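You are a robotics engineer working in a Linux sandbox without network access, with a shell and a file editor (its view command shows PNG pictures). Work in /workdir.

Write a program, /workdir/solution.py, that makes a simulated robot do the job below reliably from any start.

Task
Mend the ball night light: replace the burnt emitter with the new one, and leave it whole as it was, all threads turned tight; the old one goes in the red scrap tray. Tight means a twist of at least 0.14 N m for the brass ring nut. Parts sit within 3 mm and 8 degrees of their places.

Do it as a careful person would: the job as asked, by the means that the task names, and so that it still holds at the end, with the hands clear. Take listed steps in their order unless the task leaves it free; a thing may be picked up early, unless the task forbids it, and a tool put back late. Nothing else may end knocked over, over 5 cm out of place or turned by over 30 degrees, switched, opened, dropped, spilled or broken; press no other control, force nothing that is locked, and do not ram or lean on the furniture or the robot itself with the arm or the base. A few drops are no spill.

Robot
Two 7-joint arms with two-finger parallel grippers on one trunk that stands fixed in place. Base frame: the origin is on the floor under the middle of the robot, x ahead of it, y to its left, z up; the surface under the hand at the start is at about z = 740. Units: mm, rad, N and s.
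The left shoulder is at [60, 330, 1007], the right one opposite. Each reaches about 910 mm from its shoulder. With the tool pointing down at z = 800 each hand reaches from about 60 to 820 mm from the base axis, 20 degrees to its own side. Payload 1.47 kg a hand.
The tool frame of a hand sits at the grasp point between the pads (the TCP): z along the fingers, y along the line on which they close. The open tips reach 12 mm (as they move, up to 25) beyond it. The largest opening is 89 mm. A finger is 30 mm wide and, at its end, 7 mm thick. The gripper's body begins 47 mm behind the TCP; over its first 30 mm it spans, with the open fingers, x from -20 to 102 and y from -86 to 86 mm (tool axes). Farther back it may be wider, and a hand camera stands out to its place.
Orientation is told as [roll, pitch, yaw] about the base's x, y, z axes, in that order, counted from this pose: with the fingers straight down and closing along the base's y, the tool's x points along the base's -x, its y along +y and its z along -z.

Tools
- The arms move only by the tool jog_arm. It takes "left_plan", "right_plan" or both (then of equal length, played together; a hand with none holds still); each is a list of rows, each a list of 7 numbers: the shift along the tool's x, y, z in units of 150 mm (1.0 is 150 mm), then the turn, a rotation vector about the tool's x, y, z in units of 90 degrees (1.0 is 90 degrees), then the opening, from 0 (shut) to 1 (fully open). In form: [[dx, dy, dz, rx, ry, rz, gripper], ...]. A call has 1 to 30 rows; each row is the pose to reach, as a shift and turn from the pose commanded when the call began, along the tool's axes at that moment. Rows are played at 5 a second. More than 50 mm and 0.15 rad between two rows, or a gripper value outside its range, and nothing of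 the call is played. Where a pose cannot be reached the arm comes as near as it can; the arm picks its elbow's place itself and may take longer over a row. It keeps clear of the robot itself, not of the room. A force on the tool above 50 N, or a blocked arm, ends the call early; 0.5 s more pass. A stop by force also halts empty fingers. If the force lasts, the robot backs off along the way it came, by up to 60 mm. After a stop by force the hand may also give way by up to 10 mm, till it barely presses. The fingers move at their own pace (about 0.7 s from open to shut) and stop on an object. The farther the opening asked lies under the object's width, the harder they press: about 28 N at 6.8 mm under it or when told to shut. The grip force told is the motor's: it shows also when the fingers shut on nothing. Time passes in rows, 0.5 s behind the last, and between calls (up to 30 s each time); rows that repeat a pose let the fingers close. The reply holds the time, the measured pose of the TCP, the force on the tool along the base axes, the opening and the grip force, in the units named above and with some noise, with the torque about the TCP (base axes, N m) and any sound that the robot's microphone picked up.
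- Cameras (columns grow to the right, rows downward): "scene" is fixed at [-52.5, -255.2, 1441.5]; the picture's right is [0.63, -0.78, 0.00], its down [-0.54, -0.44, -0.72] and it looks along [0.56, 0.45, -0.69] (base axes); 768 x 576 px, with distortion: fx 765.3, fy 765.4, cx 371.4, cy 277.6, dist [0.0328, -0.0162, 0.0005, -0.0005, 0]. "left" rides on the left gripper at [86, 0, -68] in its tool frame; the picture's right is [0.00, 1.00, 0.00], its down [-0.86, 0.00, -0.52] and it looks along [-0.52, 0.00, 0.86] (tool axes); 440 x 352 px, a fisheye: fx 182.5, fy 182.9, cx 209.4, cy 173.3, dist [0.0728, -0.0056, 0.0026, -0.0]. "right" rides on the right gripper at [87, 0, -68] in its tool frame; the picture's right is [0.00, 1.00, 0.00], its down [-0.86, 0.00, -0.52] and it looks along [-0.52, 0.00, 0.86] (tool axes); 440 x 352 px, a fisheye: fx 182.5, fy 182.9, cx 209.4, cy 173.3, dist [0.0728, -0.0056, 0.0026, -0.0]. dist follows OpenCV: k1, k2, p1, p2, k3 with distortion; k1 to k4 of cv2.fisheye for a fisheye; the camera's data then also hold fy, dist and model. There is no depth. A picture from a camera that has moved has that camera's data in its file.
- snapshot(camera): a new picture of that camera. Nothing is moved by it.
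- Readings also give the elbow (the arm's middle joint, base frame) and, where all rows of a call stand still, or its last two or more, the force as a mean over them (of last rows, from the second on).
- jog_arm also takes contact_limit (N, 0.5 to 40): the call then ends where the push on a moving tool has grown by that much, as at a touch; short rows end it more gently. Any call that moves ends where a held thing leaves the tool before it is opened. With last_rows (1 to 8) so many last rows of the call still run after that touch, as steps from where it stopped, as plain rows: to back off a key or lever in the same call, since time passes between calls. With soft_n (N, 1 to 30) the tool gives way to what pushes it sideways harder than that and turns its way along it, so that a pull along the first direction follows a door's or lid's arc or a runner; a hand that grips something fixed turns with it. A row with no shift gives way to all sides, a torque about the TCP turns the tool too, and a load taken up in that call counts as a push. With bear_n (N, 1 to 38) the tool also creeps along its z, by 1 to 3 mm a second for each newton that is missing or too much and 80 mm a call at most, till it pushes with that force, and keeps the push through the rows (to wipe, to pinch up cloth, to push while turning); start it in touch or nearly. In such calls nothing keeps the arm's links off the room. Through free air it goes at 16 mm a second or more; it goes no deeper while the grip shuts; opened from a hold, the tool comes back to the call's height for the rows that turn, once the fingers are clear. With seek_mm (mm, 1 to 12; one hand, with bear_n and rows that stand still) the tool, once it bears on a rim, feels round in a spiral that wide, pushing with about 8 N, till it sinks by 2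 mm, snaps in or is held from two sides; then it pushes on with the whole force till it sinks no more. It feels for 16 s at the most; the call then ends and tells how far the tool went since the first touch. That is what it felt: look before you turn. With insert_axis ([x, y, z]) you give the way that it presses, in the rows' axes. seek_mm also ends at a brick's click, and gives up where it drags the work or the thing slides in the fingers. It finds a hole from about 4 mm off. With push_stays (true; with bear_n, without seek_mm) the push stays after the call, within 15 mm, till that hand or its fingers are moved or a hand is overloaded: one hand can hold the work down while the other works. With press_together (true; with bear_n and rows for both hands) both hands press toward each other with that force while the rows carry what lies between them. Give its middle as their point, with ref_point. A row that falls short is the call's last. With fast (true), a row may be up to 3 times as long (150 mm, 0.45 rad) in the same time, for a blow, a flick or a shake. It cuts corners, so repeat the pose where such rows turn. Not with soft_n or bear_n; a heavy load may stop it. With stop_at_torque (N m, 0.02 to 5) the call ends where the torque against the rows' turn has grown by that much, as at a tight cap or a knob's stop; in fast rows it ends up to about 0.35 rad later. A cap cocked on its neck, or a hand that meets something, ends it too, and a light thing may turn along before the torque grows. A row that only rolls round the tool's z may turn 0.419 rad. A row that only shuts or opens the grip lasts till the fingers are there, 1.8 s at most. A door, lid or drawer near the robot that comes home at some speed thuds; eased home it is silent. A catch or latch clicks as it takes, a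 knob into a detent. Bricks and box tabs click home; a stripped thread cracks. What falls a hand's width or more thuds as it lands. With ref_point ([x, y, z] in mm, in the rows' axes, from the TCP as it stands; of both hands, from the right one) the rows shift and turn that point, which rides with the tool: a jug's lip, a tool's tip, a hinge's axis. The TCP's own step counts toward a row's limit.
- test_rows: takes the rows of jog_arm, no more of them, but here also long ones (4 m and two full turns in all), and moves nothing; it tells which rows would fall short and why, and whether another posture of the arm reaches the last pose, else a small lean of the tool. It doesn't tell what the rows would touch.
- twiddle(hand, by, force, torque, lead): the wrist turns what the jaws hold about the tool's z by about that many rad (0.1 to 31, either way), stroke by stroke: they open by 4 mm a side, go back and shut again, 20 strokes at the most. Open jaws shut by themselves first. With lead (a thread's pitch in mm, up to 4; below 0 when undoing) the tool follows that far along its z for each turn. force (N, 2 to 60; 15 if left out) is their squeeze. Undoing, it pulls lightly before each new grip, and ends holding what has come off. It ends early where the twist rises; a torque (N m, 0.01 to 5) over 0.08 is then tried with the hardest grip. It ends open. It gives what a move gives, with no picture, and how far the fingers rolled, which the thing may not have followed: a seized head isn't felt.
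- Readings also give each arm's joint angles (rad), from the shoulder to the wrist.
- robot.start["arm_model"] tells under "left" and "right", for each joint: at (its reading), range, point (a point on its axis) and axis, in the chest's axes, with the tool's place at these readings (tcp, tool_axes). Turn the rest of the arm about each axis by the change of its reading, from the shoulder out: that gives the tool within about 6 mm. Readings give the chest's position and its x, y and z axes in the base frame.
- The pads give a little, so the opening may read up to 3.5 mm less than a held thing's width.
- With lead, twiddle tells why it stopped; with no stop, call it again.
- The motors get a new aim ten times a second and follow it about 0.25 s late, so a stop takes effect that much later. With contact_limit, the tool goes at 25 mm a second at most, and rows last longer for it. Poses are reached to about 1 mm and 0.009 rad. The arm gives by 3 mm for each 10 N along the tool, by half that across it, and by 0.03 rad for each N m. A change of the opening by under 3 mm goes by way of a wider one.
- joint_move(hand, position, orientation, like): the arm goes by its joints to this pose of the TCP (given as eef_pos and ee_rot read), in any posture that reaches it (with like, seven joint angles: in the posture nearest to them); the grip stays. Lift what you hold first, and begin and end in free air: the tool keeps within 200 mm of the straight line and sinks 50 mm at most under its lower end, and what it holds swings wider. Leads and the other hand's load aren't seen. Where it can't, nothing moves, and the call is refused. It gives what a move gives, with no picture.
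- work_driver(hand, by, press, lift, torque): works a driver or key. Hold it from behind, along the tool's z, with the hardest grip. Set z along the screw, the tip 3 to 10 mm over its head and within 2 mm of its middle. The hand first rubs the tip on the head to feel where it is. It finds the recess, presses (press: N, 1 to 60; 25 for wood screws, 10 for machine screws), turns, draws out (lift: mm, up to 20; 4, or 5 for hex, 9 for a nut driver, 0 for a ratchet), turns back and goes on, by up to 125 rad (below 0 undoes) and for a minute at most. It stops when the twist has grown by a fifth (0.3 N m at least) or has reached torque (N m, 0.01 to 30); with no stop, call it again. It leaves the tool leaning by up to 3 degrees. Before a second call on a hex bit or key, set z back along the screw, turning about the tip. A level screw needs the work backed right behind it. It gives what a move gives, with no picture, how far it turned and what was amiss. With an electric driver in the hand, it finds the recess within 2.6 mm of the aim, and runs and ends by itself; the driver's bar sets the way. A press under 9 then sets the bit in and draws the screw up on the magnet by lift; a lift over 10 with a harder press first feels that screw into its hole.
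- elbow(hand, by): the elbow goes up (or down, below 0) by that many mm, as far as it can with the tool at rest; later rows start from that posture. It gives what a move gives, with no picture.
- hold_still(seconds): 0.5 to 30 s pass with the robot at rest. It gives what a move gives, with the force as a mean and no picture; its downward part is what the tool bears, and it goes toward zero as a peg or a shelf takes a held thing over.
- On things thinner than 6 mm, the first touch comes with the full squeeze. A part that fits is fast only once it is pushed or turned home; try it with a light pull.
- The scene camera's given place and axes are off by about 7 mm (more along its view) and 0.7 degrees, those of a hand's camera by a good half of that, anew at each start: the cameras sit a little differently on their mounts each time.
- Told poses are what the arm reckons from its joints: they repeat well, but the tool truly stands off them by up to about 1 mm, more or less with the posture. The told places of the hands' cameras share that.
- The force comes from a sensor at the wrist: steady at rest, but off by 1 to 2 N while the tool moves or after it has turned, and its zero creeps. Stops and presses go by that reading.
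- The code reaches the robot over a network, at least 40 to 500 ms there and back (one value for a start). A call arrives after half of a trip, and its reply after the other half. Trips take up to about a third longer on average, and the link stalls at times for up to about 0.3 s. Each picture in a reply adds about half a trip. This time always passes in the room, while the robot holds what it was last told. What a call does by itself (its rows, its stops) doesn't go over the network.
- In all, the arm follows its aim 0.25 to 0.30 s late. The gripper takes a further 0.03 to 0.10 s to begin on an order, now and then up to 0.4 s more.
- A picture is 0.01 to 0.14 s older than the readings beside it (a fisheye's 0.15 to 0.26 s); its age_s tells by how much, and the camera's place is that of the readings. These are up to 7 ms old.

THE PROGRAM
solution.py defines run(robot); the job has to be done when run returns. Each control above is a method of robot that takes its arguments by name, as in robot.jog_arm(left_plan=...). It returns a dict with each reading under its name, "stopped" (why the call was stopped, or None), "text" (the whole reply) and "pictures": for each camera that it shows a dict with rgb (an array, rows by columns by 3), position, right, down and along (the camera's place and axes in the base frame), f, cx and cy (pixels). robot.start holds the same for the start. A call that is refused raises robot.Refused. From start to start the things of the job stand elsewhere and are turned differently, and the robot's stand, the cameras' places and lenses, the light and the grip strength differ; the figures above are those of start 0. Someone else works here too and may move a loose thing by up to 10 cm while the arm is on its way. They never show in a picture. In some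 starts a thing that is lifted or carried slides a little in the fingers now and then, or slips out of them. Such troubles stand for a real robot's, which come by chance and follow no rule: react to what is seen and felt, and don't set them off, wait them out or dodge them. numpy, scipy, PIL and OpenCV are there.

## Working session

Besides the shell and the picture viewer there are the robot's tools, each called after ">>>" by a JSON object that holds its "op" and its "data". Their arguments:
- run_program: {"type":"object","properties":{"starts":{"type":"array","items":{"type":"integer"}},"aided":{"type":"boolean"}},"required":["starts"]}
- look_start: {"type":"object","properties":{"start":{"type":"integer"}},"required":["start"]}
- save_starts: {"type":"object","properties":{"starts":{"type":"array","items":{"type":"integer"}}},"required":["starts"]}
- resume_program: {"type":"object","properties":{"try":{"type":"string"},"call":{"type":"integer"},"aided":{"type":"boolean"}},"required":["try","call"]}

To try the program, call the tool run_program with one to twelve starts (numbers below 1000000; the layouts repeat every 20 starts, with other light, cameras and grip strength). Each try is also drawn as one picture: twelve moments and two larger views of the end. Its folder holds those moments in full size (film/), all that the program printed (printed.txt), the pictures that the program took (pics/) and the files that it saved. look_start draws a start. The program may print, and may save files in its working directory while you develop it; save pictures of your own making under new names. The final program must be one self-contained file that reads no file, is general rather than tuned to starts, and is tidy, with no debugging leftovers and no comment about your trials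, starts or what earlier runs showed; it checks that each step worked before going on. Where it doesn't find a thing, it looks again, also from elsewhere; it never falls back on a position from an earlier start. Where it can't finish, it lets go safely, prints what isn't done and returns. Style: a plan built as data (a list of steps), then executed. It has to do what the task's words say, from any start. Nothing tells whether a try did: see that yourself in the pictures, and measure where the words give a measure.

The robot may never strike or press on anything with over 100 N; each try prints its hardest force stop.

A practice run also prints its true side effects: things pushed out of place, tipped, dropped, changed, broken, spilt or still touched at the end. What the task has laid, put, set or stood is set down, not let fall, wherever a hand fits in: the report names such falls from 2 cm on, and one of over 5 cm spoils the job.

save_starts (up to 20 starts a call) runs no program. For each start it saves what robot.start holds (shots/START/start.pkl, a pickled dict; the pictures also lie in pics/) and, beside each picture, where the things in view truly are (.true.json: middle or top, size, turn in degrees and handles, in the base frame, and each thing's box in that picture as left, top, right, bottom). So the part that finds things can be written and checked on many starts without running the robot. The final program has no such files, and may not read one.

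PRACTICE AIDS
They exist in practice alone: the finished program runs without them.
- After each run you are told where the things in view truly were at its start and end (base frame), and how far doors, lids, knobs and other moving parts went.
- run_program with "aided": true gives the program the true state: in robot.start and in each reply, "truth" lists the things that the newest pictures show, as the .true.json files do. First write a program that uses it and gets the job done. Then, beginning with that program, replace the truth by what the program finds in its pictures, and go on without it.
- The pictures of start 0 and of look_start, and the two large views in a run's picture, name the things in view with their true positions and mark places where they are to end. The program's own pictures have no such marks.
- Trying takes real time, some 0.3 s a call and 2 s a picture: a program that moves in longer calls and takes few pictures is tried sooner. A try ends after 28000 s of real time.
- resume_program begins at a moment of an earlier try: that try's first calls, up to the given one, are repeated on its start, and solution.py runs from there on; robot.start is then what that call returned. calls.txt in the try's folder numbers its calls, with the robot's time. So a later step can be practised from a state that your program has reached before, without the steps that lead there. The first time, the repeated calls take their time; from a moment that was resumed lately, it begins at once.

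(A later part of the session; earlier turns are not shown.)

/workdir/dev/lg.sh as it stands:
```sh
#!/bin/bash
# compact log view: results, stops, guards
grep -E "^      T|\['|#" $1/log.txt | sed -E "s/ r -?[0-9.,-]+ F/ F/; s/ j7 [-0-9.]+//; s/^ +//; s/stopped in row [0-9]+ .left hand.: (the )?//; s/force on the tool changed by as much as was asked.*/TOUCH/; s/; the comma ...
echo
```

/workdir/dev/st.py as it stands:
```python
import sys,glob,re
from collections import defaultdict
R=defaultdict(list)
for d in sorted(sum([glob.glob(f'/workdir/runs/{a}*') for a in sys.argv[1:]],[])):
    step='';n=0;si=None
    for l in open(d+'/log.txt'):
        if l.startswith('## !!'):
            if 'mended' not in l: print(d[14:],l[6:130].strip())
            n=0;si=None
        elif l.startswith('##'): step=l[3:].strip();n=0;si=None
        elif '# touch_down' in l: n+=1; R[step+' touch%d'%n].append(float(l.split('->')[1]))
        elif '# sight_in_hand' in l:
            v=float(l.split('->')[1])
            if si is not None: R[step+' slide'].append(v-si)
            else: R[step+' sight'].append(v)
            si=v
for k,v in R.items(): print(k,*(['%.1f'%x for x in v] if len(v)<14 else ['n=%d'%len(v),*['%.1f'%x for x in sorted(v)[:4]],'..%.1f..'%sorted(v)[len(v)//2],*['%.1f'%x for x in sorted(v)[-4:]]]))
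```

```bash
cd /workdir; python dev/st.py 021 | grep -v "^021"; echo; dev/lg.sh runs/021_start53 | sed -n '/## unscrew/,$p' | head -8 | cut -c1-300; grep -B3 -A4 comes_free runs/021_start53/log.txt | grep unscrew | cut -c1-150;  echo 45; dev/lg.sh runs/021_start45 | sed -n '/## snap/,$p' | head -22| cut -c1-200
```

```text
take off the ball sight 0.5 1.1 0.5 0.7 0.3 0.1 0.9 0.8 0.6 -0.0 0.7
take off the ball touch1 -0.5 -0.1 -0.3 -0.5 -0.6 -0.6 -0.3 -1.9 -0.3 -0.4 -0.5
unscrew the ring nut touch1 0.6 0.5 4.3 0.0 -0.2 -0.2 4.6 0.4 5.1 1.2
take off the reflector sight -0.8 0.1 -0.5 -0.5 -1.2 -2.4 -1.1 -1.1 -1.7 0.1
take off the reflector touch1 -0.0 0.1 0.1 -0.1 0.1 -0.6 0.1 0.3 0.1 -0.0
take off the lens sight 1.1 0.6 0.3 0.8 0.5 2.2 -0.1 0.5 0.5 0.6
take off the lens touch1 0.0 0.1 0.1 0.0 0.7 0.3 0.1 0.3 0.3 0.2
put the burnt emitter in the scrap tray sight 1.6 1.2 1.2 1.0 0.4 0.4 1.5 0.2 1.2 0.7
put the burnt emitter in the scrap tray touch1 0.3 0.4 0.2 -0.2 -0.0 -0.3 0.4 0.4 0.0 -0.2
plug in the new emitter sight 0.1 -0.6 0.1 -0.8 0.2 -0.1 0.1 -1.0 1.0 0.2
plug in the new emitter slide 0.4 1.3 0.4 1.0 0.3 0.4 1.3 0.2 0.4 0.8
plug in the new emitter touch1 5.0 5.1 5.5 4.9 4.9 4.5 6.3 4.5 5.4 5.2
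plug in the new emitter touch2 -0.4 -0.6 -0.6 -0.3 -0.7 -0.5 -0.5 0.6 -0.4 -0.5
put back the lens sight -0.8 -0.7 -1.5 -1.1 0.2 0.5 0.5 -0.3 -0.5 0.3
put back the lens slide 0.8 1.3 0.7 0.4 0.3 0.2 -0.2 0.3 0.3 0.0
put back the lens touch1 -1.4 -1.0 -2.0 0.6 0.0 -0.9 0.6 -1.2 -1.0 -1.2
put back the lens touch2 -0.8 -1.3 -0.9 -0.5 -0.8 -0.9 -1.0 -0.7 -1.1 -1.0
put back the reflector sight -1.7 -1.5 -1.9 -1.4 -2.3 -1.7 -0.8 -1.6 -2.0 -1.0
put back the reflector slide 11.1 -0.6 -0.4 1.2 -0.2 -0.3 1.4 -0.1 -0.5 -0.3
put back the reflector touch1 9.4 9.4 9.6 9.2 0.0 -0.3 0.1 -0.5 -0.1 1.0 0.4 0.1 0.1
let go touch1 9.3 8.9 8.9 8.9 9.1 -0.1
put back the reflector touch2 -1.0 -0.7 -0.4 -0.8 -0.8 -0.6 -0.6 -1.3 -0.9
screw the ring nut tight sight 1.0 3.9 1.1 -1.4 -4.1 -4.2 1.4 -1.1 -0.0 0.7 5.3 0.2 0.9
screw the ring nut tight slide -0.1 0.1 1.0 2.5 5.0 5.3 0.1 3.0 1.6 0.1 0.3 0.2 0.3
screw the ring nut tight touch1 4.7 7.8 7.8 4.8 0.1 0.3 0.6 4.5 4.4 4.7
snap on the ball sight n=14 -1.1 -1.0 -0.8 -0.6 ..0.2.. 0.8 0.9 1.0 1.1
snap on the ball slide n=14 -0.7 -0.6 -0.6 -0.6 ..-0.3.. -0.2 -0.1 -0.1 0.0
snap on the ball touch1 n=14 -2.0 -1.2 -1.1 -1.0 ..-0.4.. 0.1 1.0 1.8 8.2
snap on the ball touch2 8.4 7.7 7.9 8.5 -0.6
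screw the ring nut tight touch2 7.7 4.6 4.9
lay the new emitter ready sight 0.0
lay the new emitter ready touch1 0.1

## unscrew the ring nut | ball 414 247 768 -48 0 748
# fit foot [442.5 136.4 748.] -> [442.6 136.2 748.] 1.00
# roomiest_pose ring [514. 226. 748.] -> [514. 226. 773.] 1.57 [-0. -0.] | foot 440 135 770 -71 0 748 | lens 493 181 762 -66 34 749 | reflector 493 182 765 -12 146 736 | nut 514 227 825 -165 9 813 | burnt 440 135 793 -71 1 786
85 unscrew/put_aside/lower/touch_down/descend l t192.9 514.2,226.5,787.3 F 0.2,0.8,-1.1 Tz 0.0 w 50.2 g 25.1 ['TOUCH
## !! Could not unscrew the ring nut: TOUCH
# roomiest_pose ring [418. 24. 748.] -> [418. 24. 773.] 0.59 [-0. -0.] | nut 419 24 826 139 4 815
90 recover/put_aside/lower/touch_down/descend l t203.5 418.9,23.6,786.6 F 0.2,-0.1,-0.1 Tz 0.0 w 50.2 g 25.7 ['TOUCH
## !! Could not unscrew the ring nut: TOUCH
77 unscrew  l t169.3 442.8,136.2,804.1 r 0,0.002,0.827 F -0.7,0.4,3 Tz 0.0 w 51.3 g 28.1 j7 -1.9  
78 unscrew/turn_nut  l t173.3 442.1,136,805.1 r 0,0,2.88 F -4.7,0.5,3.9 Tz -0.01 w 51.3 g 27.9 j7 0.1  
79 unscrew/turn_nut  l t177.2 442.6,136,805.3 r -0.002,-0.004,-1.353 F -0.8,-1.8,3.6 Tz 0.0 w 51.3 g 27.2 j7 2.0  
80 unscrew/comes_free  l t179.2 442.6,136.3,815.1 r -0.003,-0.002,-1.354 F -2.9,0.7,3.1 Tz -0.01 w 50.5 g 26.6 j7 2.0  
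81 unscrew/put_aside/travel  l t180.7 442.3,136.8,854.3 r -0.002,0,-1.354 F -1.7,-0.1,-0.2 Tz 0.01 w 50.5 g 25.1 j7 2.2  
82 unscrew/put_aside/travel  l t186.8 514.1,225.9,854.7 r 0.002,-0.002,1.572 F -2,-0.2,0.1 Tz 0.02 w 50.2 g 24.9 j7 -1.5  
83 snap  unscrew/put_aside
45
## snap on the ball | reflector 408 98 803 -109 0 784 | nut 408 99 783 117 0 775
# fit ball [402.6 292.4 748.] -> [402.6 292.3 748.] 1.00
# roomiest_pose ball [402.6 292.3 748.] -> [402.6 292.3 781.] 1.19 [-0. -0.] | ball 402 292 768 -53 83 743
# fit ball [402.3 292.4 748.] -> [402.3 291.4 748.] 1.00
# sight_in_hand ball -> 0.94 | ball 408 97 849 -80 83 824
# fit foot [408.4 98.5 748.] -> [408.4 98.1 748.] 1.00
# fit ball [408.4 97.7 829.4] -> [408. 97.1 829.4] 0.92
# sight_in_hand ball -> 0.77
287 snap_on/set_on/lower/touch_down l t460.3 408.8,98.1,854.8 F 0.2,-0.1,0.5 Tz 0.0 w 39.2 g 17.3 ['TOUCH
288 snap_on/set_on/lower/touch_down l t461.4 409,97.9,854.7 F 0.1,0,0.7 Tz 0.0 w 39.2 g 16.8 ['TOUCH
# touch_down [408.4 98. 846.5] -> 8.20
## !! Could not snap on the ball: the ball does not snap on
# roomiest_pose ball [352. 198. 748.] -> [352. 198. 781.] 0.88 [-0. -0.] | reflector 408 99 803 -109 0 784 | ball 350 199 849 -72 83 824
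297 recover/put_aside/lower/touch_down l t476.3 352.3,198.3,781 F -0.1,-0.1,0.3 Tz 0.0 w 39.2 g 16.6 ['TOUCH
# touch_down [351.9 197.9 781.] -> 0.00 | ball 352 198 768 -74 83 743
# fit foot [408.4 98.1 748.] -> [408.5 98.8 748.] 1.00
# tray_in -> [416.9 -34.3] 139 [45. 35.]
# fit ball [352. 198. 748.] -> [353. 198.1 748.] 1.00
# fit ball [353. 198.1 748.] -> [352.7 198. 748.] 1.00
# roomiest_pose ball [352.7 198. 748.] -> [352.7 198. 781.] 0.88 [-0. -0.] | ball 352 197 768 -72 83 743
# fit ball [352.6 198.1 748.1] -> [352.3 197.2 748.1] 1.00
# sight_in_hand ball -> 0.83 | ball 407 97 849 -81 82 824
```

```bash
cd /workdir && wc -l src/*.py && cat src/a_head.py src/c_arm.py
```

```text
   82 src/a_head.py
  173 src/c_arm.py
  288 src/d_see.py
   67 src/e_bench.py
  498 src/f_job.py
   42 src/y_log.py
   33 src/z_tail.py
 1183 total
"""Mend the ball night light: take it apart, change the emitter, and put it together again.

The left arm does the work and finds everything with its own camera. Lengths are in mm, in the
base frame; the place of a part is the middle of its underside.
"""
from dataclasses import dataclass
from itertools import chain, product

import cv2
import numpy as np
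from scipy.ndimage import gaussian_filter1d
from scipy.optimize import least_squares
from scipy.spatial.transform import Rotation

TABLE = 740.0
BOARD = TABLE + 8
BOARD_HALF = np.array([280.0, 120.0])
TRAY_FLOOR, TRAY_RIM = BOARD + 4, BOARD + 22
TRAY_HALF = np.array([45.0, 35.0])
UP = np.array([0.0, 0.0, 1.0])
QUARTER = np.pi / 2


class Trouble(Exception):
    """A step has not worked."""


def unit(v):
    return v / np.linalg.norm(v, axis=-1, keepdims=True)


def toward(angle):
    return np.stack([np.cos(angle), np.sin(angle)], -1)


def circle(count):
    return toward(np.arange(count) * 2 * np.pi / count)


def wrap(angle, period=2 * np.pi):
    return (angle + period / 2) % period - period / 2


def at(place, z):
    """The place (or places) at another height."""
    xy = np.asarray(place, float)[..., :2]
    return np.concatenate([xy, np.full_like(xy[..., :1], z)], -1)


def apart(a, b):
    """Distance on the level."""
    return np.linalg.norm(np.asarray(a)[..., :2] - np.asarray(b)[..., :2], axis=-1)


@dataclass(frozen=True)
class Part:
    name: str
    colour: str
    rings: tuple        # its outline, as (radius, height) pairs
    height: float
    seat: float         # height of its underside over the board when it is on the lamp
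    width: float = 0    # where the fingers take it
    hold: float = 0     # height of the TCP over its underside when it is held

    @property
    def radius(self):
        return max(radius for radius, _ in self.rings)

    def points(self, place):
        return np.vstack([at(radius * circle(72), z) for radius, z in self.rings]) + place


SPHERE = tuple((20 * np.cos(a), 19.5 + 20 * np.sin(a)) for a in np.linspace(-1.25, QUARTER, 24))
FOOT = Part("foot", "blue", ((49.7, 3), (49.7, 13), (48.2, 14.5)), 44, 0)
BURNT = Part("burnt emitter", "grey", ((12, 8), (12, 10)), 15, 38, 24, 28.5)
NEW = Part("new emitter", "grey", ((12, 8), (12, 10)), 15, 38, 24, 28.5)
LENS = Part("lens", "grey", ((11, 0), (11, 9)), 12, 48, 22, 27.5)
REFLECTOR = Part("reflector", "grey", ((19.8, 0), (19.8, 2), (15.5, 28.3)), 38, 36, 32, 30)
NUT = Part("ring nut", "yellow", ((25.8, 3), (25.8, 13.5)), 16, 27, 52, 25)
BALL = Part("ball", "grey", SPHERE, 39.5, 65.5, 40, 33)


# ---------------------------------------------------------------------------- moving

FINGERS_DOWN = np.diag([-1.0, 1.0, -1.0])
WIDE_OPEN = 89.0
TIP = 25.2                              # how far the tips of nearly shut fingers stand beyond the TCP
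GIVE = np.array([0.15, 0.15, 0.35])     # mm for each N on the tool


def tip_reach(opening):
    """How far the fingertips stand beyond the TCP."""
    return np.interp(opening, [24, 40, 60, 75, WIDE_OPEN], [TIP, 24.2, 21.1, 17.2, 12])


def hand_blocks(opening):
    """The hand's shape in tool axes, as blocks: x from, x to, |y| from, |y| to, z of the lower end."""
    half, tip = opening / 2, tip_reach(opening)
    return np.array([(-15, 15, half, half + 9, tip),            # fingertips
                     (-15, 15, half, half + 18, tip - 14),      # backs of the fingers
                     (-20, 20, half, half + 35, tip - 37),      # finger joints
                     (-20, 20, 15, 80, tip - 52),               # linkage
                     (-40, 40, 0, 50, -47),                     # palm
                     (40, 104, 0, 35, -47)])                    # camera


def clearance(points, tcp, axes, opening):
    """The least gap between the hand and the points. Heights are known best, so their gaps count triple."""
    x, y, z = ((points - tcp) @ axes).T[..., None]
    x0, x1, y0, y1, lower_end = hand_blocks(opening).T
    return np.max([x0 - x, x - x1, y0 - abs(y), abs(y) - y1, 3 * (z - lower_end)], axis=0).min()


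def tool_axes(yaw, lean=(0, 0)):
    """The tool's axes, turned about the vertical and then leaned by a level rotation vector."""
    turn = Rotation.from_rotvec([*lean, 0]) * Rotation.from_rotvec(yaw * UP)
    return turn.as_matrix() @ FINGERS_DOWN


class Arm:
    """One arm. It keeps track of the pose last commanded, since rows are counted from there."""

    def __init__(self, robot, name):
        self.robot, self.name, self.reply = robot, name, robot.start
        self.side = 1 if name == "left" else -1
        self.model = robot.start["arm_model"][name]
        self.chest = np.array(robot.start["chest position"])
        self.shoulder = self.chest + self.model["point"][0]
        self.opening = self.width
        self.snaps_heard = 0
        self.adopt_reading()

    def read(self, what):
        return np.array(self.reply[f"{self.name}_{what}"], float)

    @property
    def position(self):
        return self.read("eef_pos")

    @property
    def axes(self):
        return Rotation.from_euler("xyz", self.read("ee_rot")).as_matrix() @ FINGERS_DOWN

    @property
    def width(self):
        return float(self.read("grip_width"))

    @property
    def twist(self):
        return self.read("wrist_torque")[2]

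    def call(self, control, **arguments):
        """Run a control and tell why it stopped early, if it did."""
        self.reply = getattr(self.robot, control)(**arguments)
        self.snaps_heard += "snap" in self.reply["text"]
        return self.reply.get("stopped")

    def bearing(self, place):
        return np.arctan2(place[1] - self.shoulder[1], place[0] - self.shoulder[0])

    def yaw_at(self, place, wind):
        """The yaw over a place at which the wrist is wound so far from its lower stop."""
        return self.bearing(place) + self.side * wind

    def lean_at(self, place):
        """How the fingers have to lean outward to reach a place; not at all within about 700 mm."""
        excess = apart(place, self.shoulder) + 0.3 * max(place[2] - 890, 0) - 700
        return np.clip(excess / 220, 0, 0.7) * toward(self.bearing(place) - QUARTER)

    @property
    def wind(self):
        return self.read("joint angles")[6] + np.pi

    def adopt_reading(self):
        """Take the measured pose for the commanded one, after the robot has steered by itself."""
        turn = Rotation.from_euler("xyz", self.read("ee_rot"))
        about = self.yaw_at(self.position, self.wind)
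        self.aim = self.position
        self.lean = unit(np.cross(UP, turn.apply(UP)) + 1e-12)[:2] * np.arccos(min(turn.apply(UP)[2], 1))
        self.yaw = about + wrap((Rotation.from_rotvec([*-self.lean, 0]) * turn).as_rotvec()[2] - about)

    def jog(self, to=None, yaw=None, lean=None, opening=None, step=45.0, turn=0.4, rest=0, **guards):
        """Go straight to a pose in rows of at most that step and turn; tell why it stopped early."""
        self.opening = self.opening if opening is None else min(opening, WIDE_OPEN)
        start = np.r_[self.aim, self.yaw, self.lean]
        goal = np.r_[self.aim if to is None else to, self.yaw if yaw is None else yaw,
                     self.lean if lean is None else lean]
        way = goal - start
        if np.delete(way, 3).any():
            turn = min(turn, 0.14)
        need = max(np.linalg.norm(way[:3]) / step, (abs(way[3]) + np.linalg.norm(way[4:])) / turn, 1)
        poses = [*np.linspace(start, goal, int(np.ceil(need)) + 1)[1:], *[goal] * rest]
        for first in range(0, len(poses), 30):
            batch, axes = poses[first:first + 30], tool_axes(self.yaw, self.lean)
            rows = [np.r_[(pose[:3] - self.aim) @ axes / 150,
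                          Rotation.from_matrix(axes.T @ tool_axes(pose[3], pose[4:])).as_rotvec() / QUARTER,
                          self.opening / WIDE_OPEN].tolist() for pose in batch]
            stopped = self.call("jog_arm", **{f"{self.name}_plan": rows}, **guards)
            self.aim, self.yaw, self.lean = batch[-1][:3].copy(), batch[-1][3], batch[-1][4:]
            if stopped or "bear_n" in guards:
                self.adopt_reading()
                return stopped
        return None

    def move(self, to=None, yaw=None, lean=None, **how):
        """A move that has to arrive."""
        for _ in range(3):
            stopped = self.jog(to, yaw, lean, **how)
            to, yaw, lean = self.aim, self.yaw, self.lean
            if not stopped and np.linalg.norm(self.position - to) > 2.5:
                stopped = self.jog(rest=4)
            if stopped:
                raise Trouble(stopped)
            self.adopt_reading()
            if np.linalg.norm(self.aim - to) <= 2.5:
                # The joints stick a little, so a reading only nudges what is known of the command.
                pose = 0.75 * np.r_[to, yaw, lean] + 0.25 * np.r_[self.aim, self.yaw, self.lean]
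                self.aim, self.yaw, self.lean = pose[:3], pose[3], pose[4:]
                return
        raise Trouble(f"the {self.name} arm does not reach {np.round(to)}")

    def descend(self, to):
        """Go down to a place where nothing should be in the way."""
        self.move(to, step=5, rest=1, contact_limit=4)

    def touch_down(self, expected):
        """Feel downward for a touch, and tell how far above the expected place it came."""
        self.descend(expected + 12 * UP)
        above = 12
        for _ in range(4):
            if not self.jog(expected - 7 * UP, step=1.5, contact_limit=2):
                raise Trouble("nothing is felt under the hand")
            before, above = above, self.position[2] - expected[2]
            if above < 2 or above > before - 1:     # an early touch counts only if it comes twice
                break
        return above

    def press(self, force):
        """Bear down for a moment, then ease off."""
        self.jog(rest=9, bear_n=force)
        self.aim = self.position - GIVE * self.read("ft_force")
        self.jog(self.position)

    def raise_forearm(self, angle):
        """Lift the hand by the elbow joint alone, so that the upper arm stays where it is."""
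        joints = np.array(self.model["at"]) - angle * np.eye(7)[3]
        turn = Rotation.from_rotvec(-angle * np.array(self.model["axis"][3]))
        elbow = np.array(self.model["point"][3])
        position = self.chest + elbow + turn.apply(self.model["tcp"] - elbow)
        level = Rotation.from_euler("xyz", self.robot.start[f"{self.name}_ee_rot"])
        self.call("joint_move", hand=self.name, position=position.tolist(),
                  orientation=(turn * level).as_euler("xyz").tolist(), like=joints.tolist())
        self.adopt_reading()
```

```bash
cd /workdir && cat src/f_job.py
```

```text
# ---------------------------------------------------------------------------- working

WIND = 1.3                  # how far the wrist is wound as a rule; it leaves room for a stroke
WINDS = np.arange(0.4, 5.5, 0.1)
STROKE = 4.1                # rad
THREAD = 3 * 2 * np.pi      # rad from tight to off
LEAD = 1.5 / (2 * np.pi)    # mm for each rad
TIGHT = 0.14                # N m
AHEAD = np.array([450.0, 50.0])
LOOKOUTS = [((-60, -130), 1.0), ((-30, 90), 0.8), ((-120, -20), 0.5), ((-40, -80), 2.2), ((-40, 220), 1.8)]


class Job:
    def __init__(self, robot):
        self.robot, self.arm, self.bench = robot, Arm(robot, "left"), Bench()
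        camera = robot.start["pictures"]["left"]
        offset = np.array([camera[k] for k in ("right", "down", "along")]) @ (camera["position"] - self.arm.position)
        self.told_mount = self.mount = np.r_[offset, 0, 0, 0, 0]
        self.held = None
        self.in_hand = None         # the place of the gripped part, in tool axes
        self.seen_in_hand = None    # where the camera saw it along the fingers' width when it was gripped
        self.undone = 0.0           # rad by which the nut stands off tight

    # ---- getting about and looking

    def travel(self, place, yaw=None, lean=None, opening=WIDE_OPEN):
        """Rise clear of everything and cross over to above a place."""
        arm = self.arm
        height = self.bench.top + 8 + (self.held.hold if self.held else TIP)
        if arm.aim[2] < height - 2:
            arm.move(at(arm.aim, height), step=15)
        arm.move(at(place, max(height, place[2])), arm.yaw_at(place, WIND) if yaw is None else yaw,
                 arm.lean_at(place) if lean is None else lean, opening=None if self.held else opening,
                 step=30, rest=1)

    def look(self):
        picture = self.robot.snapshot(camera="left")["pictures"]["left"]
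        return View(picture, self.arm.position, self.arm.axes, self.arm.width, self.mount)

    def look_at(self, place, wind=WIND, beyond=50):
        """A view from nearly above; the TCP stands beyond the place, since the camera trails it."""
        yaw = self.arm.yaw_at(place, wind)
        tcp = place + at(beyond * toward(yaw), 0)
        if self.bench.board:
            tcp[:2] -= max(self.bench.behind(tcp) + 25, 0) * self.bench.backward
        self.travel(tcp, yaw)
        return self.look()

    def scan(self):
        """Wide views from one lookout after another."""
        for offset, wind in LOOKOUTS:
            middle = self.bench.board.middle if self.bench.board else AHEAD
            yield self.look_at(at(middle + offset, BOARD + 230), wind, beyond=0)

    def guesses(self, part, last_seen, allowed):
        """Places where a part may be: where it was last, then what looks like it from the lookouts."""
        if last_seen is not None:
            yield last_seen
        for view in self.scan():
            for spot in find_spots(view, part, allowed):
                if fit_place(view, part, at(spot, BOARD), 6)[1] > 0.3:
                    yield spot

    def find_lamp(self, opening=WIDE_OPEN):
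        """Bring the hand over the lamp, and return the view from there."""
        bench = self.bench
        for guess in self.guesses(FOOT, bench.foot, bench.board.depth(TABLE_GRID) > 0):
            for _ in range(3):
                self.travel(at(guess, BOARD), opening=opening)
                view, covers = self.look(), lamp_covers(at(guess, BOARD), bench.fitted)
                covers += [self.held.points(self.held_place)] if self.held else []
                place, match = fit_place(view, FOOT, at(guess, BOARD), 10, covers)
                if match < 0.6:
                    break
                if apart(place, guess) < 3:
                    bench.foot = place
                    return view
                guess = place
        raise Trouble("the lamp is not to be seen")

    def find_loose(self, part):
        """If a part stands off the lamp, update its place and return a view of it."""
        bench = self.bench
        if part not in bench.loose:
            return None
        allowed = ((bench.board.depth(TABLE_GRID) > -130) & (bench.behind(TABLE_GRID) < 15)
                   & (bench.room(TABLE_GRID, part) > 5))
        for guess in self.guesses(part, bench.loose.get(part), allowed):
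            for _ in range(3):
                guess = bench.grounded(guess)
                view = self.look_at(guess)
                place, match = fit_place(view, part, guess, 10)
                if not (match > 0.35 and shows_dome(view, place) if part is NEW else match > 0.7):
                    break
                if np.linalg.norm(bench.grounded(place) - guess) < 4:
                    bench.loose[part] = place
                    bench.fitted.discard(part)
                    return view
                guess = place
        return None

    def find_tray(self):
        """Update the tray's place, and return a view of it."""
        for view in chain([self.look_at(at(self.bench.tray.middle, BOARD + 100), beyond=70)], self.scan()):
            tray = tray_in(view)
            if tray:
                self.bench.tray = tray
                return view
        raise Trouble("the scrap tray is not to be seen")

    def take_stock(self):
        """Look whether everything is still where it was."""
        bench = self.bench
        if bench.tray:
            self.find_lamp()
            self.find_tray()
            for part, place in bench.others(None):
                if bench.tray.depth(place) < 0:
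                    self.find_loose(part)

    # ---- taking and leaving

    @property
    def held_place(self):
        return self.arm.position + self.arm.axes @ self.in_hand

    def grips(self, part):
        return -4 < self.arm.width - part.width < 3

    def sight_in_hand(self, view, part):
        place, _ = fit_place(view, part, self.held_place, 6)
        return (place - self.held_place) @ self.arm.axes[:, 0]

    def roomiest_pose(self, part, place, opening, winds=WINDS, slides=(0,)):
        """The TCP, yaw and lean with which the fingers stand round a part and keep clear of the rest."""
        lean, obstacles = self.arm.lean_at(place), self.bench.obstacles(part)
        obstacles = obstacles[apart(obstacles, place).argsort()[:1500]]
        # Leaning fingers take the part near their lower corner.
        tip = place + (part.hold - TIP) * UP + np.linalg.norm(lean) * at(16 * toward(self.arm.bearing(place)), 11)

        def pose(wind, slide):
            yaw = self.arm.yaw_at(place, wind)
            return tip + tool_axes(yaw, lean) @ [slide, 0, -TIP], yaw, lean

        def merit(choice):
            tcp, yaw, _ = pose(*choice)
            gap = clearance(obstacles, tcp, tool_axes(yaw, lean), opening)
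            return min(gap, 2 + gap / 3, 5) - 0.4 * abs(choice[0] - WIND) - 0.5 * abs(choice[1])

        return pose(*max(product(winds, slides), key=merit))

    def grip(self, part, place):
        """Shut the fingers on a part that stands between them."""
        arm = self.arm
        self.in_hand = (place - arm.position) @ arm.axes * [1, 0, 1]
        arm.jog(opening=part.width - 8)
        if not self.grips(part):
            raise Trouble(f"the {part.name} is not between the fingers")

    def grip_fitted(self, part):
        self.find_lamp(part.width + 20)
        place = self.bench.seat(part) + (LEAD * min(self.undone, THREAD) if part is NUT else 0) * UP
        self.arm.descend(place + (part.hold - TIP) * UP - TIP * self.arm.axes[:, 2])
        self.bench.loose[part] = None       # in doubt until it is felt
        self.grip(part, place)
        del self.bench.loose[part]

    def grip_loose(self, part):
        place, opening = self.bench.loose[part], part.width + 20
        winds = [np.pi] if self.arm.lean_at(place).any() else WINDS
        tcp, yaw, lean = self.roomiest_pose(part, place, opening, winds, range(-8, 9, 2))
        self.travel(tcp, yaw, lean, opening)
        self.arm.descend(tcp)
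        self.grip(part, place)

    def comes_free(self):
        """Pull gently on what is gripped. If the whole lamp comes along, set it back."""
        start = self.arm.aim
        self.arm.move(start + 10 * UP, step=3, rest=1)
        free = self.arm.read("ft_force")[2] > -4
        if not free:
            self.arm.move(start, step=3)
        return free

    def lift(self, part):
        self.seen_in_hand = self.sight_in_hand(self.look(), part)
        if not self.comes_free():
            raise Trouble(f"the {part.name} does not come off")
        self.held = part
        self.bench.fitted.discard(part)
        self.bench.loose.pop(part, None)

    def pick(self, part):
        if self.find_loose(part):
            self.grip_loose(part)
        elif part in self.bench.fitted:
            self.grip_fitted(part)
        else:
            raise Trouble(f"the {part.name} is not to be seen")
        self.lift(part)

    def lower(self, place, yaw, lean):
        """Lower the held part onto a place, and tell how far above it the part came to rest."""
        tcp = place - tool_axes(yaw, lean) @ self.in_hand
        self.travel(tcp, yaw, lean)
        above = self.arm.touch_down(tcp)
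        if not self.grips(self.held):
            raise Trouble(f"the {self.held.name} has slipped out")
        return above

    def release(self, spread=18):
        self.arm.jog(opening=self.held.width + spread)
        self.held = None

    def put_aside(self):
        """Stand the held part on a bare place on the board."""
        arm, bench, part = self.arm, self.bench, self.held
        spot = bench.free_spot(part, arm.shoulder)
        _, yaw, lean = self.roomiest_pose(part, spot, part.width + 20)
        if np.linalg.norm(arm.lean) > 0.02:
            yaw, lean = arm.yaw, arm.lean
        self.travel(spot, yaw, lean)
        bench.shunned.append(spot)      # until it has proved good
        patch = np.vstack([radius * circle(24) for radius in range(4, 33, 7)])
        if self.look().shows("green", spot + at(patch, 0)).mean() < 0.7 or self.lower(spot, yaw, lean) > 7:
            raise Trouble("something lies in the way")
        bench.loose[part] = bench.shunned.pop()
        self.release()

    def recover(self):
        """After a failed step: put down what is held, or note that it is lost, and draw back."""
        arm, part = self.arm, self.held
        if part and self.grips(part):
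            self.put_aside()
        elif part:
            self.bench.fitted.add(part)
            self.bench.loose[part] = self.bench.grounded(arm.position)
            self.held = None
        arm.jog(opening=arm.width + 6)
        arm.move(at(arm.aim, max(arm.aim[2], self.bench.top + 40)), step=15)

    # ---- fitting

    def set_on(self, part, yaw=None):
        """Lower the held part onto the lamp, and tell how far above its seat it came to rest."""
        if abs(self.sight_in_hand(self.find_lamp(), part) - self.seen_in_hand) > 3:
            raise Trouble(f"the {part.name} has slid in the fingers")
        return self.lower(self.bench.seat(part), self.arm.yaw if yaw is None else yaw, self.arm.lean_at(self.bench.foot))

    def leave_fitted(self, part):
        if self.held_place[2] > self.bench.seat(part)[2] + 3:
            raise Trouble(f"the {part.name} does not go home")
        self.bench.fitted.add(part)
        self.release()

    def feel(self, part, height, opening=4, force=None):
        """Check with the fingertips that a fitted part stands as high as it should; press it first if asked."""
        tcp = self.bench.seat(part) + (height + TIP) * UP
        self.travel(tcp + 12 * UP, opening=opening)
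        self.arm.touch_down(tcp)
        if force:
            self.arm.press(force)
        above = self.arm.position[2] - tcp[2]
        self.arm.jog(self.arm.aim + 8 * UP)
        if abs(above) > 2.5:
            raise Trouble(f"the {part.name} does not sit right")

    def regrip_nut(self, yaw):
        """Let go of the nut, wind the wrist and take it again; return the twist read with empty fingers."""
        arm = self.arm
        place = self.bench.seat(NUT) + LEAD * np.clip(self.undone, 0, THREAD) * UP
        arm.jog(opening=NUT.width + 10)
        arm.jog(yaw=yaw)
        arm.move(place + NUT.hold * UP, yaw, (0, 0), rest=1)
        idle = arm.twist
        self.grip(NUT, place)
        return idle

    def turn_nut(self, angle, **how):
        """Turn the gripped nut along its thread, a positive angle undoing it; tell why it stopped early."""
        arm = self.arm
        start = arm.yaw
        stopped = arm.jog(arm.aim + LEAD * angle * UP, start + angle, **how)
        self.undone += arm.yaw - start
        return stopped

    def pull_tight(self):
        """Turn the nut on in small steps, each weighed at rest, and tell whether it has got tight."""
        idle = self.regrip_nut(self.arm.yaw)
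        twists = []
        while len(twists) < 2 or (len(twists) < 10 and max(twists) > 0.06):
            self.turn_nut(-0.06, rest=2)
            twists.append(self.arm.twist - idle)
            # A twist that stays level means that the whole lamp begins to turn.
            if twists[-1] > 1.5 * TIGHT or sum(twist > 1.2 * TIGHT for twist in twists) > 3:
                return True
        return False

    # ---- the steps of the plan

    def make_room(self):
        Arm(self.robot, "right").raise_forearm(0.8)

    def survey(self):
        """Find the board, the lamp and the tray, and learn from the lamp how the camera sits on the hand."""
        bench, views, lamps = self.bench, [], []
        for view in self.scan():
            views.append(view)
            bench.board = oblong_round(green_mask(views))
            if bench.board:
                lamps = find_spots(view, FOOT, bench.board.depth(TABLE_GRID) > 0) or lamps
                whole = abs(bench.board.half - BOARD_HALF).max() < 12
                if len(views) > 1 and whole and lamps and any(map(tray_in, views)):
                    break
        else:
            raise Trouble("the board with the lamp and the tray is not to be seen")
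        views.append(self.look_at(at(lamps[0], BOARD + 150), 0.9, beyond=60))
        views += [self.look_at(at(lamps[0], BOARD), wind, beyond=0) for wind in (1, 5, 3)]
        self.mount, bench.foot = fit_mount(views, self.told_mount, lamps[0])
        bench.bare = green_mask(views)
        bench.board = oblong_round(bench.bare)
        bench.tray = next(filter(None, map(tray_in, views)), None)
        if not bench.tray:
            raise Trouble("the scrap tray is not to be seen")

    def lay_ready(self, part):
        """See that a part stands flat on the board, where the hand can take it from straight above."""
        if not self.find_loose(part):
            raise Trouble(f"the {part.name} is not to be seen")
        place = self.bench.loose[part]
        if self.bench.board.depth(place) < part.radius or self.arm.lean_at(place).any():
            self.grip_loose(part)
            self.lift(part)
            self.put_aside()

    def take_off(self, part):
        if part in self.bench.fitted and not self.find_loose(part):
            self.grip_fitted(part)
            self.lift(part)
            self.put_aside()

    def draw_near(self):
        """Slide the lamp a little nearer if the upright hand hardly reaches it."""
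        arm, foot = self.arm, self.bench.foot
        if arm.lean_at(foot).any():
            self.grip_fitted(NUT)
            way = min(apart(foot, arm.shoulder) - 690, 42) * toward(arm.bearing(foot))
            self.bench.foot = foot - at(way, 0)
            arm.jog(arm.aim - at(way, 0), step=3)
            arm.jog(opening=NUT.width + 18)

    def unscrew(self):
        if self.find_loose(NUT):
            return
        self.grip_fitted(NUT)
        start = self.arm.yaw
        for _ in range(10):
            self.arm.jog(self.arm.aim - 0.5 * UP)
            if self.turn_nut(STROKE / 2) or self.turn_nut(STROKE / 2):
                raise Trouble("the ring nut is stuck")
            if self.undone > THREAD + 1 and self.comes_free():
                self.held = NUT
                self.bench.fitted.discard(NUT)
                self.put_aside()
                return
            self.regrip_nut(start)
        raise Trouble("the ring nut does not come off")

    def scrap(self, part):
        bench = self.bench
        if part in bench.fitted:
            self.find_loose(part)
        if part in bench.fitted or bench.tray.depth(bench.loose[part]) < 10:
            self.pick(part)
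            self.find_tray()
            place = at(bench.tray.middle, TRAY_FLOOR)
            _, yaw, lean = self.roomiest_pose(part, place, part.width + 6)
            if self.lower(place + 15 * np.linalg.norm(lean) * UP, yaw, lean) > 7:
                raise Trouble("something lies in the way")
            bench.loose[part] = place
            self.arm.jog(self.arm.aim + UP)
            self.release(spread=6)
        self.find_tray()
        if bench.tray.depth(bench.loose[part]) < 10:
            raise Trouble(f"the {part.name} is not in the tray")

    def plug_in(self, part):
        """Turn the emitter's square socket to suit the post, push it on till it snaps, and press it level."""
        arm, bench = self.arm, self.bench
        self.take_off(part)
        self.find_lamp()
        foot, post = bench.foot, post_turn(self.look_at(bench.foot, beyond=55), bench.foot)
        view = self.find_loose(part)
        if not view:
            raise Trouble(f"the {part.name} is not to be seen")
        socket = socket_turn(view, bench.loose[part])
        self.grip_loose(part)
        usual = arm.yaw_at(foot, WIND + 0.4)
        yaw = usual + wrap(arm.yaw + np.angle(post / socket) / 4 - usual, QUARTER)
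        self.lift(part)
        self.set_on(part, yaw)
        arm.press(10)
        self.leave_fitted(part)
        self.feel(part, 10, opening=12, force=13)

    def lay_on(self, part):
        self.take_off(part)
        self.pick(part)
        self.set_on(part)
        self.leave_fitted(part)
        self.feel(part, part.height)

    def screw_on(self):
        arm, bench = self.arm, self.bench
        if self.find_loose(NUT):
            self.undone = THREAD
            self.grip_loose(NUT)
            self.lift(NUT)
            if self.set_on(NUT) > LEAD * THREAD + 3.5:
                raise Trouble("the ring nut does not reach its thread")
            arm.press(3)
            bench.fitted.add(NUT)
            self.release(spread=10)
        else:
            self.grip_fitted(NUT)
        start = arm.yaw_at(bench.foot, WIND) + STROKE
        for _ in range(14):
            self.regrip_nut(start)
            # The twist reading drifts as the wrist turns, so the thread's end gets a short stroke of its own.
            free = min(self.undone - 0.8, STROKE)
            if free > 0.3:
                resists = any(self.turn_nut(-free / 2, turn=0.14, stop_at_torque=0.12) for _ in range(2))
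            else:
                resists = self.turn_nut(-1.0, turn=0.07, stop_at_torque=0.1)
            if resists and self.pull_tight():
                arm.jog(opening=NUT.width + 18)
                if self.undone < 1.5:
                    return
                self.unscrew()
                raise Trouble("the ring nut jams on its thread")
        raise Trouble("the ring nut does not get tight")

    def snap_on(self, part):
        self.take_off(part)
        self.pick(part)
        snaps = self.arm.snaps_heard
        self.set_on(part)
        self.arm.press(7)
        if self.arm.snaps_heard == snaps:
            raise Trouble(f"the {part.name} does not snap on")
        self.leave_fitted(part)

    def withdraw(self):
        self.travel(at(self.arm.aim, self.bench.top + 100))


PLAN = [
    ("lift the idle arm out of the way", Job.make_room),
    ("find the lamp and the tray", Job.survey),
    ("lay the new emitter ready", Job.lay_ready, NEW),
    ("take off the ball", Job.take_off, BALL),
    ("have the lamp within reach", Job.draw_near),
    ("unscrew the ring nut", Job.unscrew),
    ("take off the reflector", Job.take_off, REFLECTOR),
    ("take off the lens", Job.take_off, LENS),
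    ("put the burnt emitter in the scrap tray", Job.scrap, BURNT),
    ("plug in the new emitter", Job.plug_in, NEW),
    ("put back the lens", Job.lay_on, LENS),
    ("put back the reflector", Job.lay_on, REFLECTOR),
    ("screw the ring nut tight", Job.screw_on),
    ("snap on the ball", Job.snap_on, BALL),
    ("take the hand clear", Job.withdraw),
]
ATTEMPTS = 5


def attempt(job, words, step, *parts):
    """Run a step until it works, putting things in order after each failure."""
    for number in range(ATTEMPTS):
        try:
            if number:
                job.recover()
                job.take_stock()
            step(job, *parts)
            return True
        except (Trouble, job.robot.Refused) as trouble:
            print(f"Could not {words}: {trouble}")
    return False


def run(robot):
    job = Job(robot)
    for number, step in enumerate(PLAN):
        if not attempt(job, *step):
            attempt(job, "let go", Job.recover)
            print("Not done: " + "; ".join(words for words, *_ in PLAN[number:]))
            return
    print("The night light is mended.")
```

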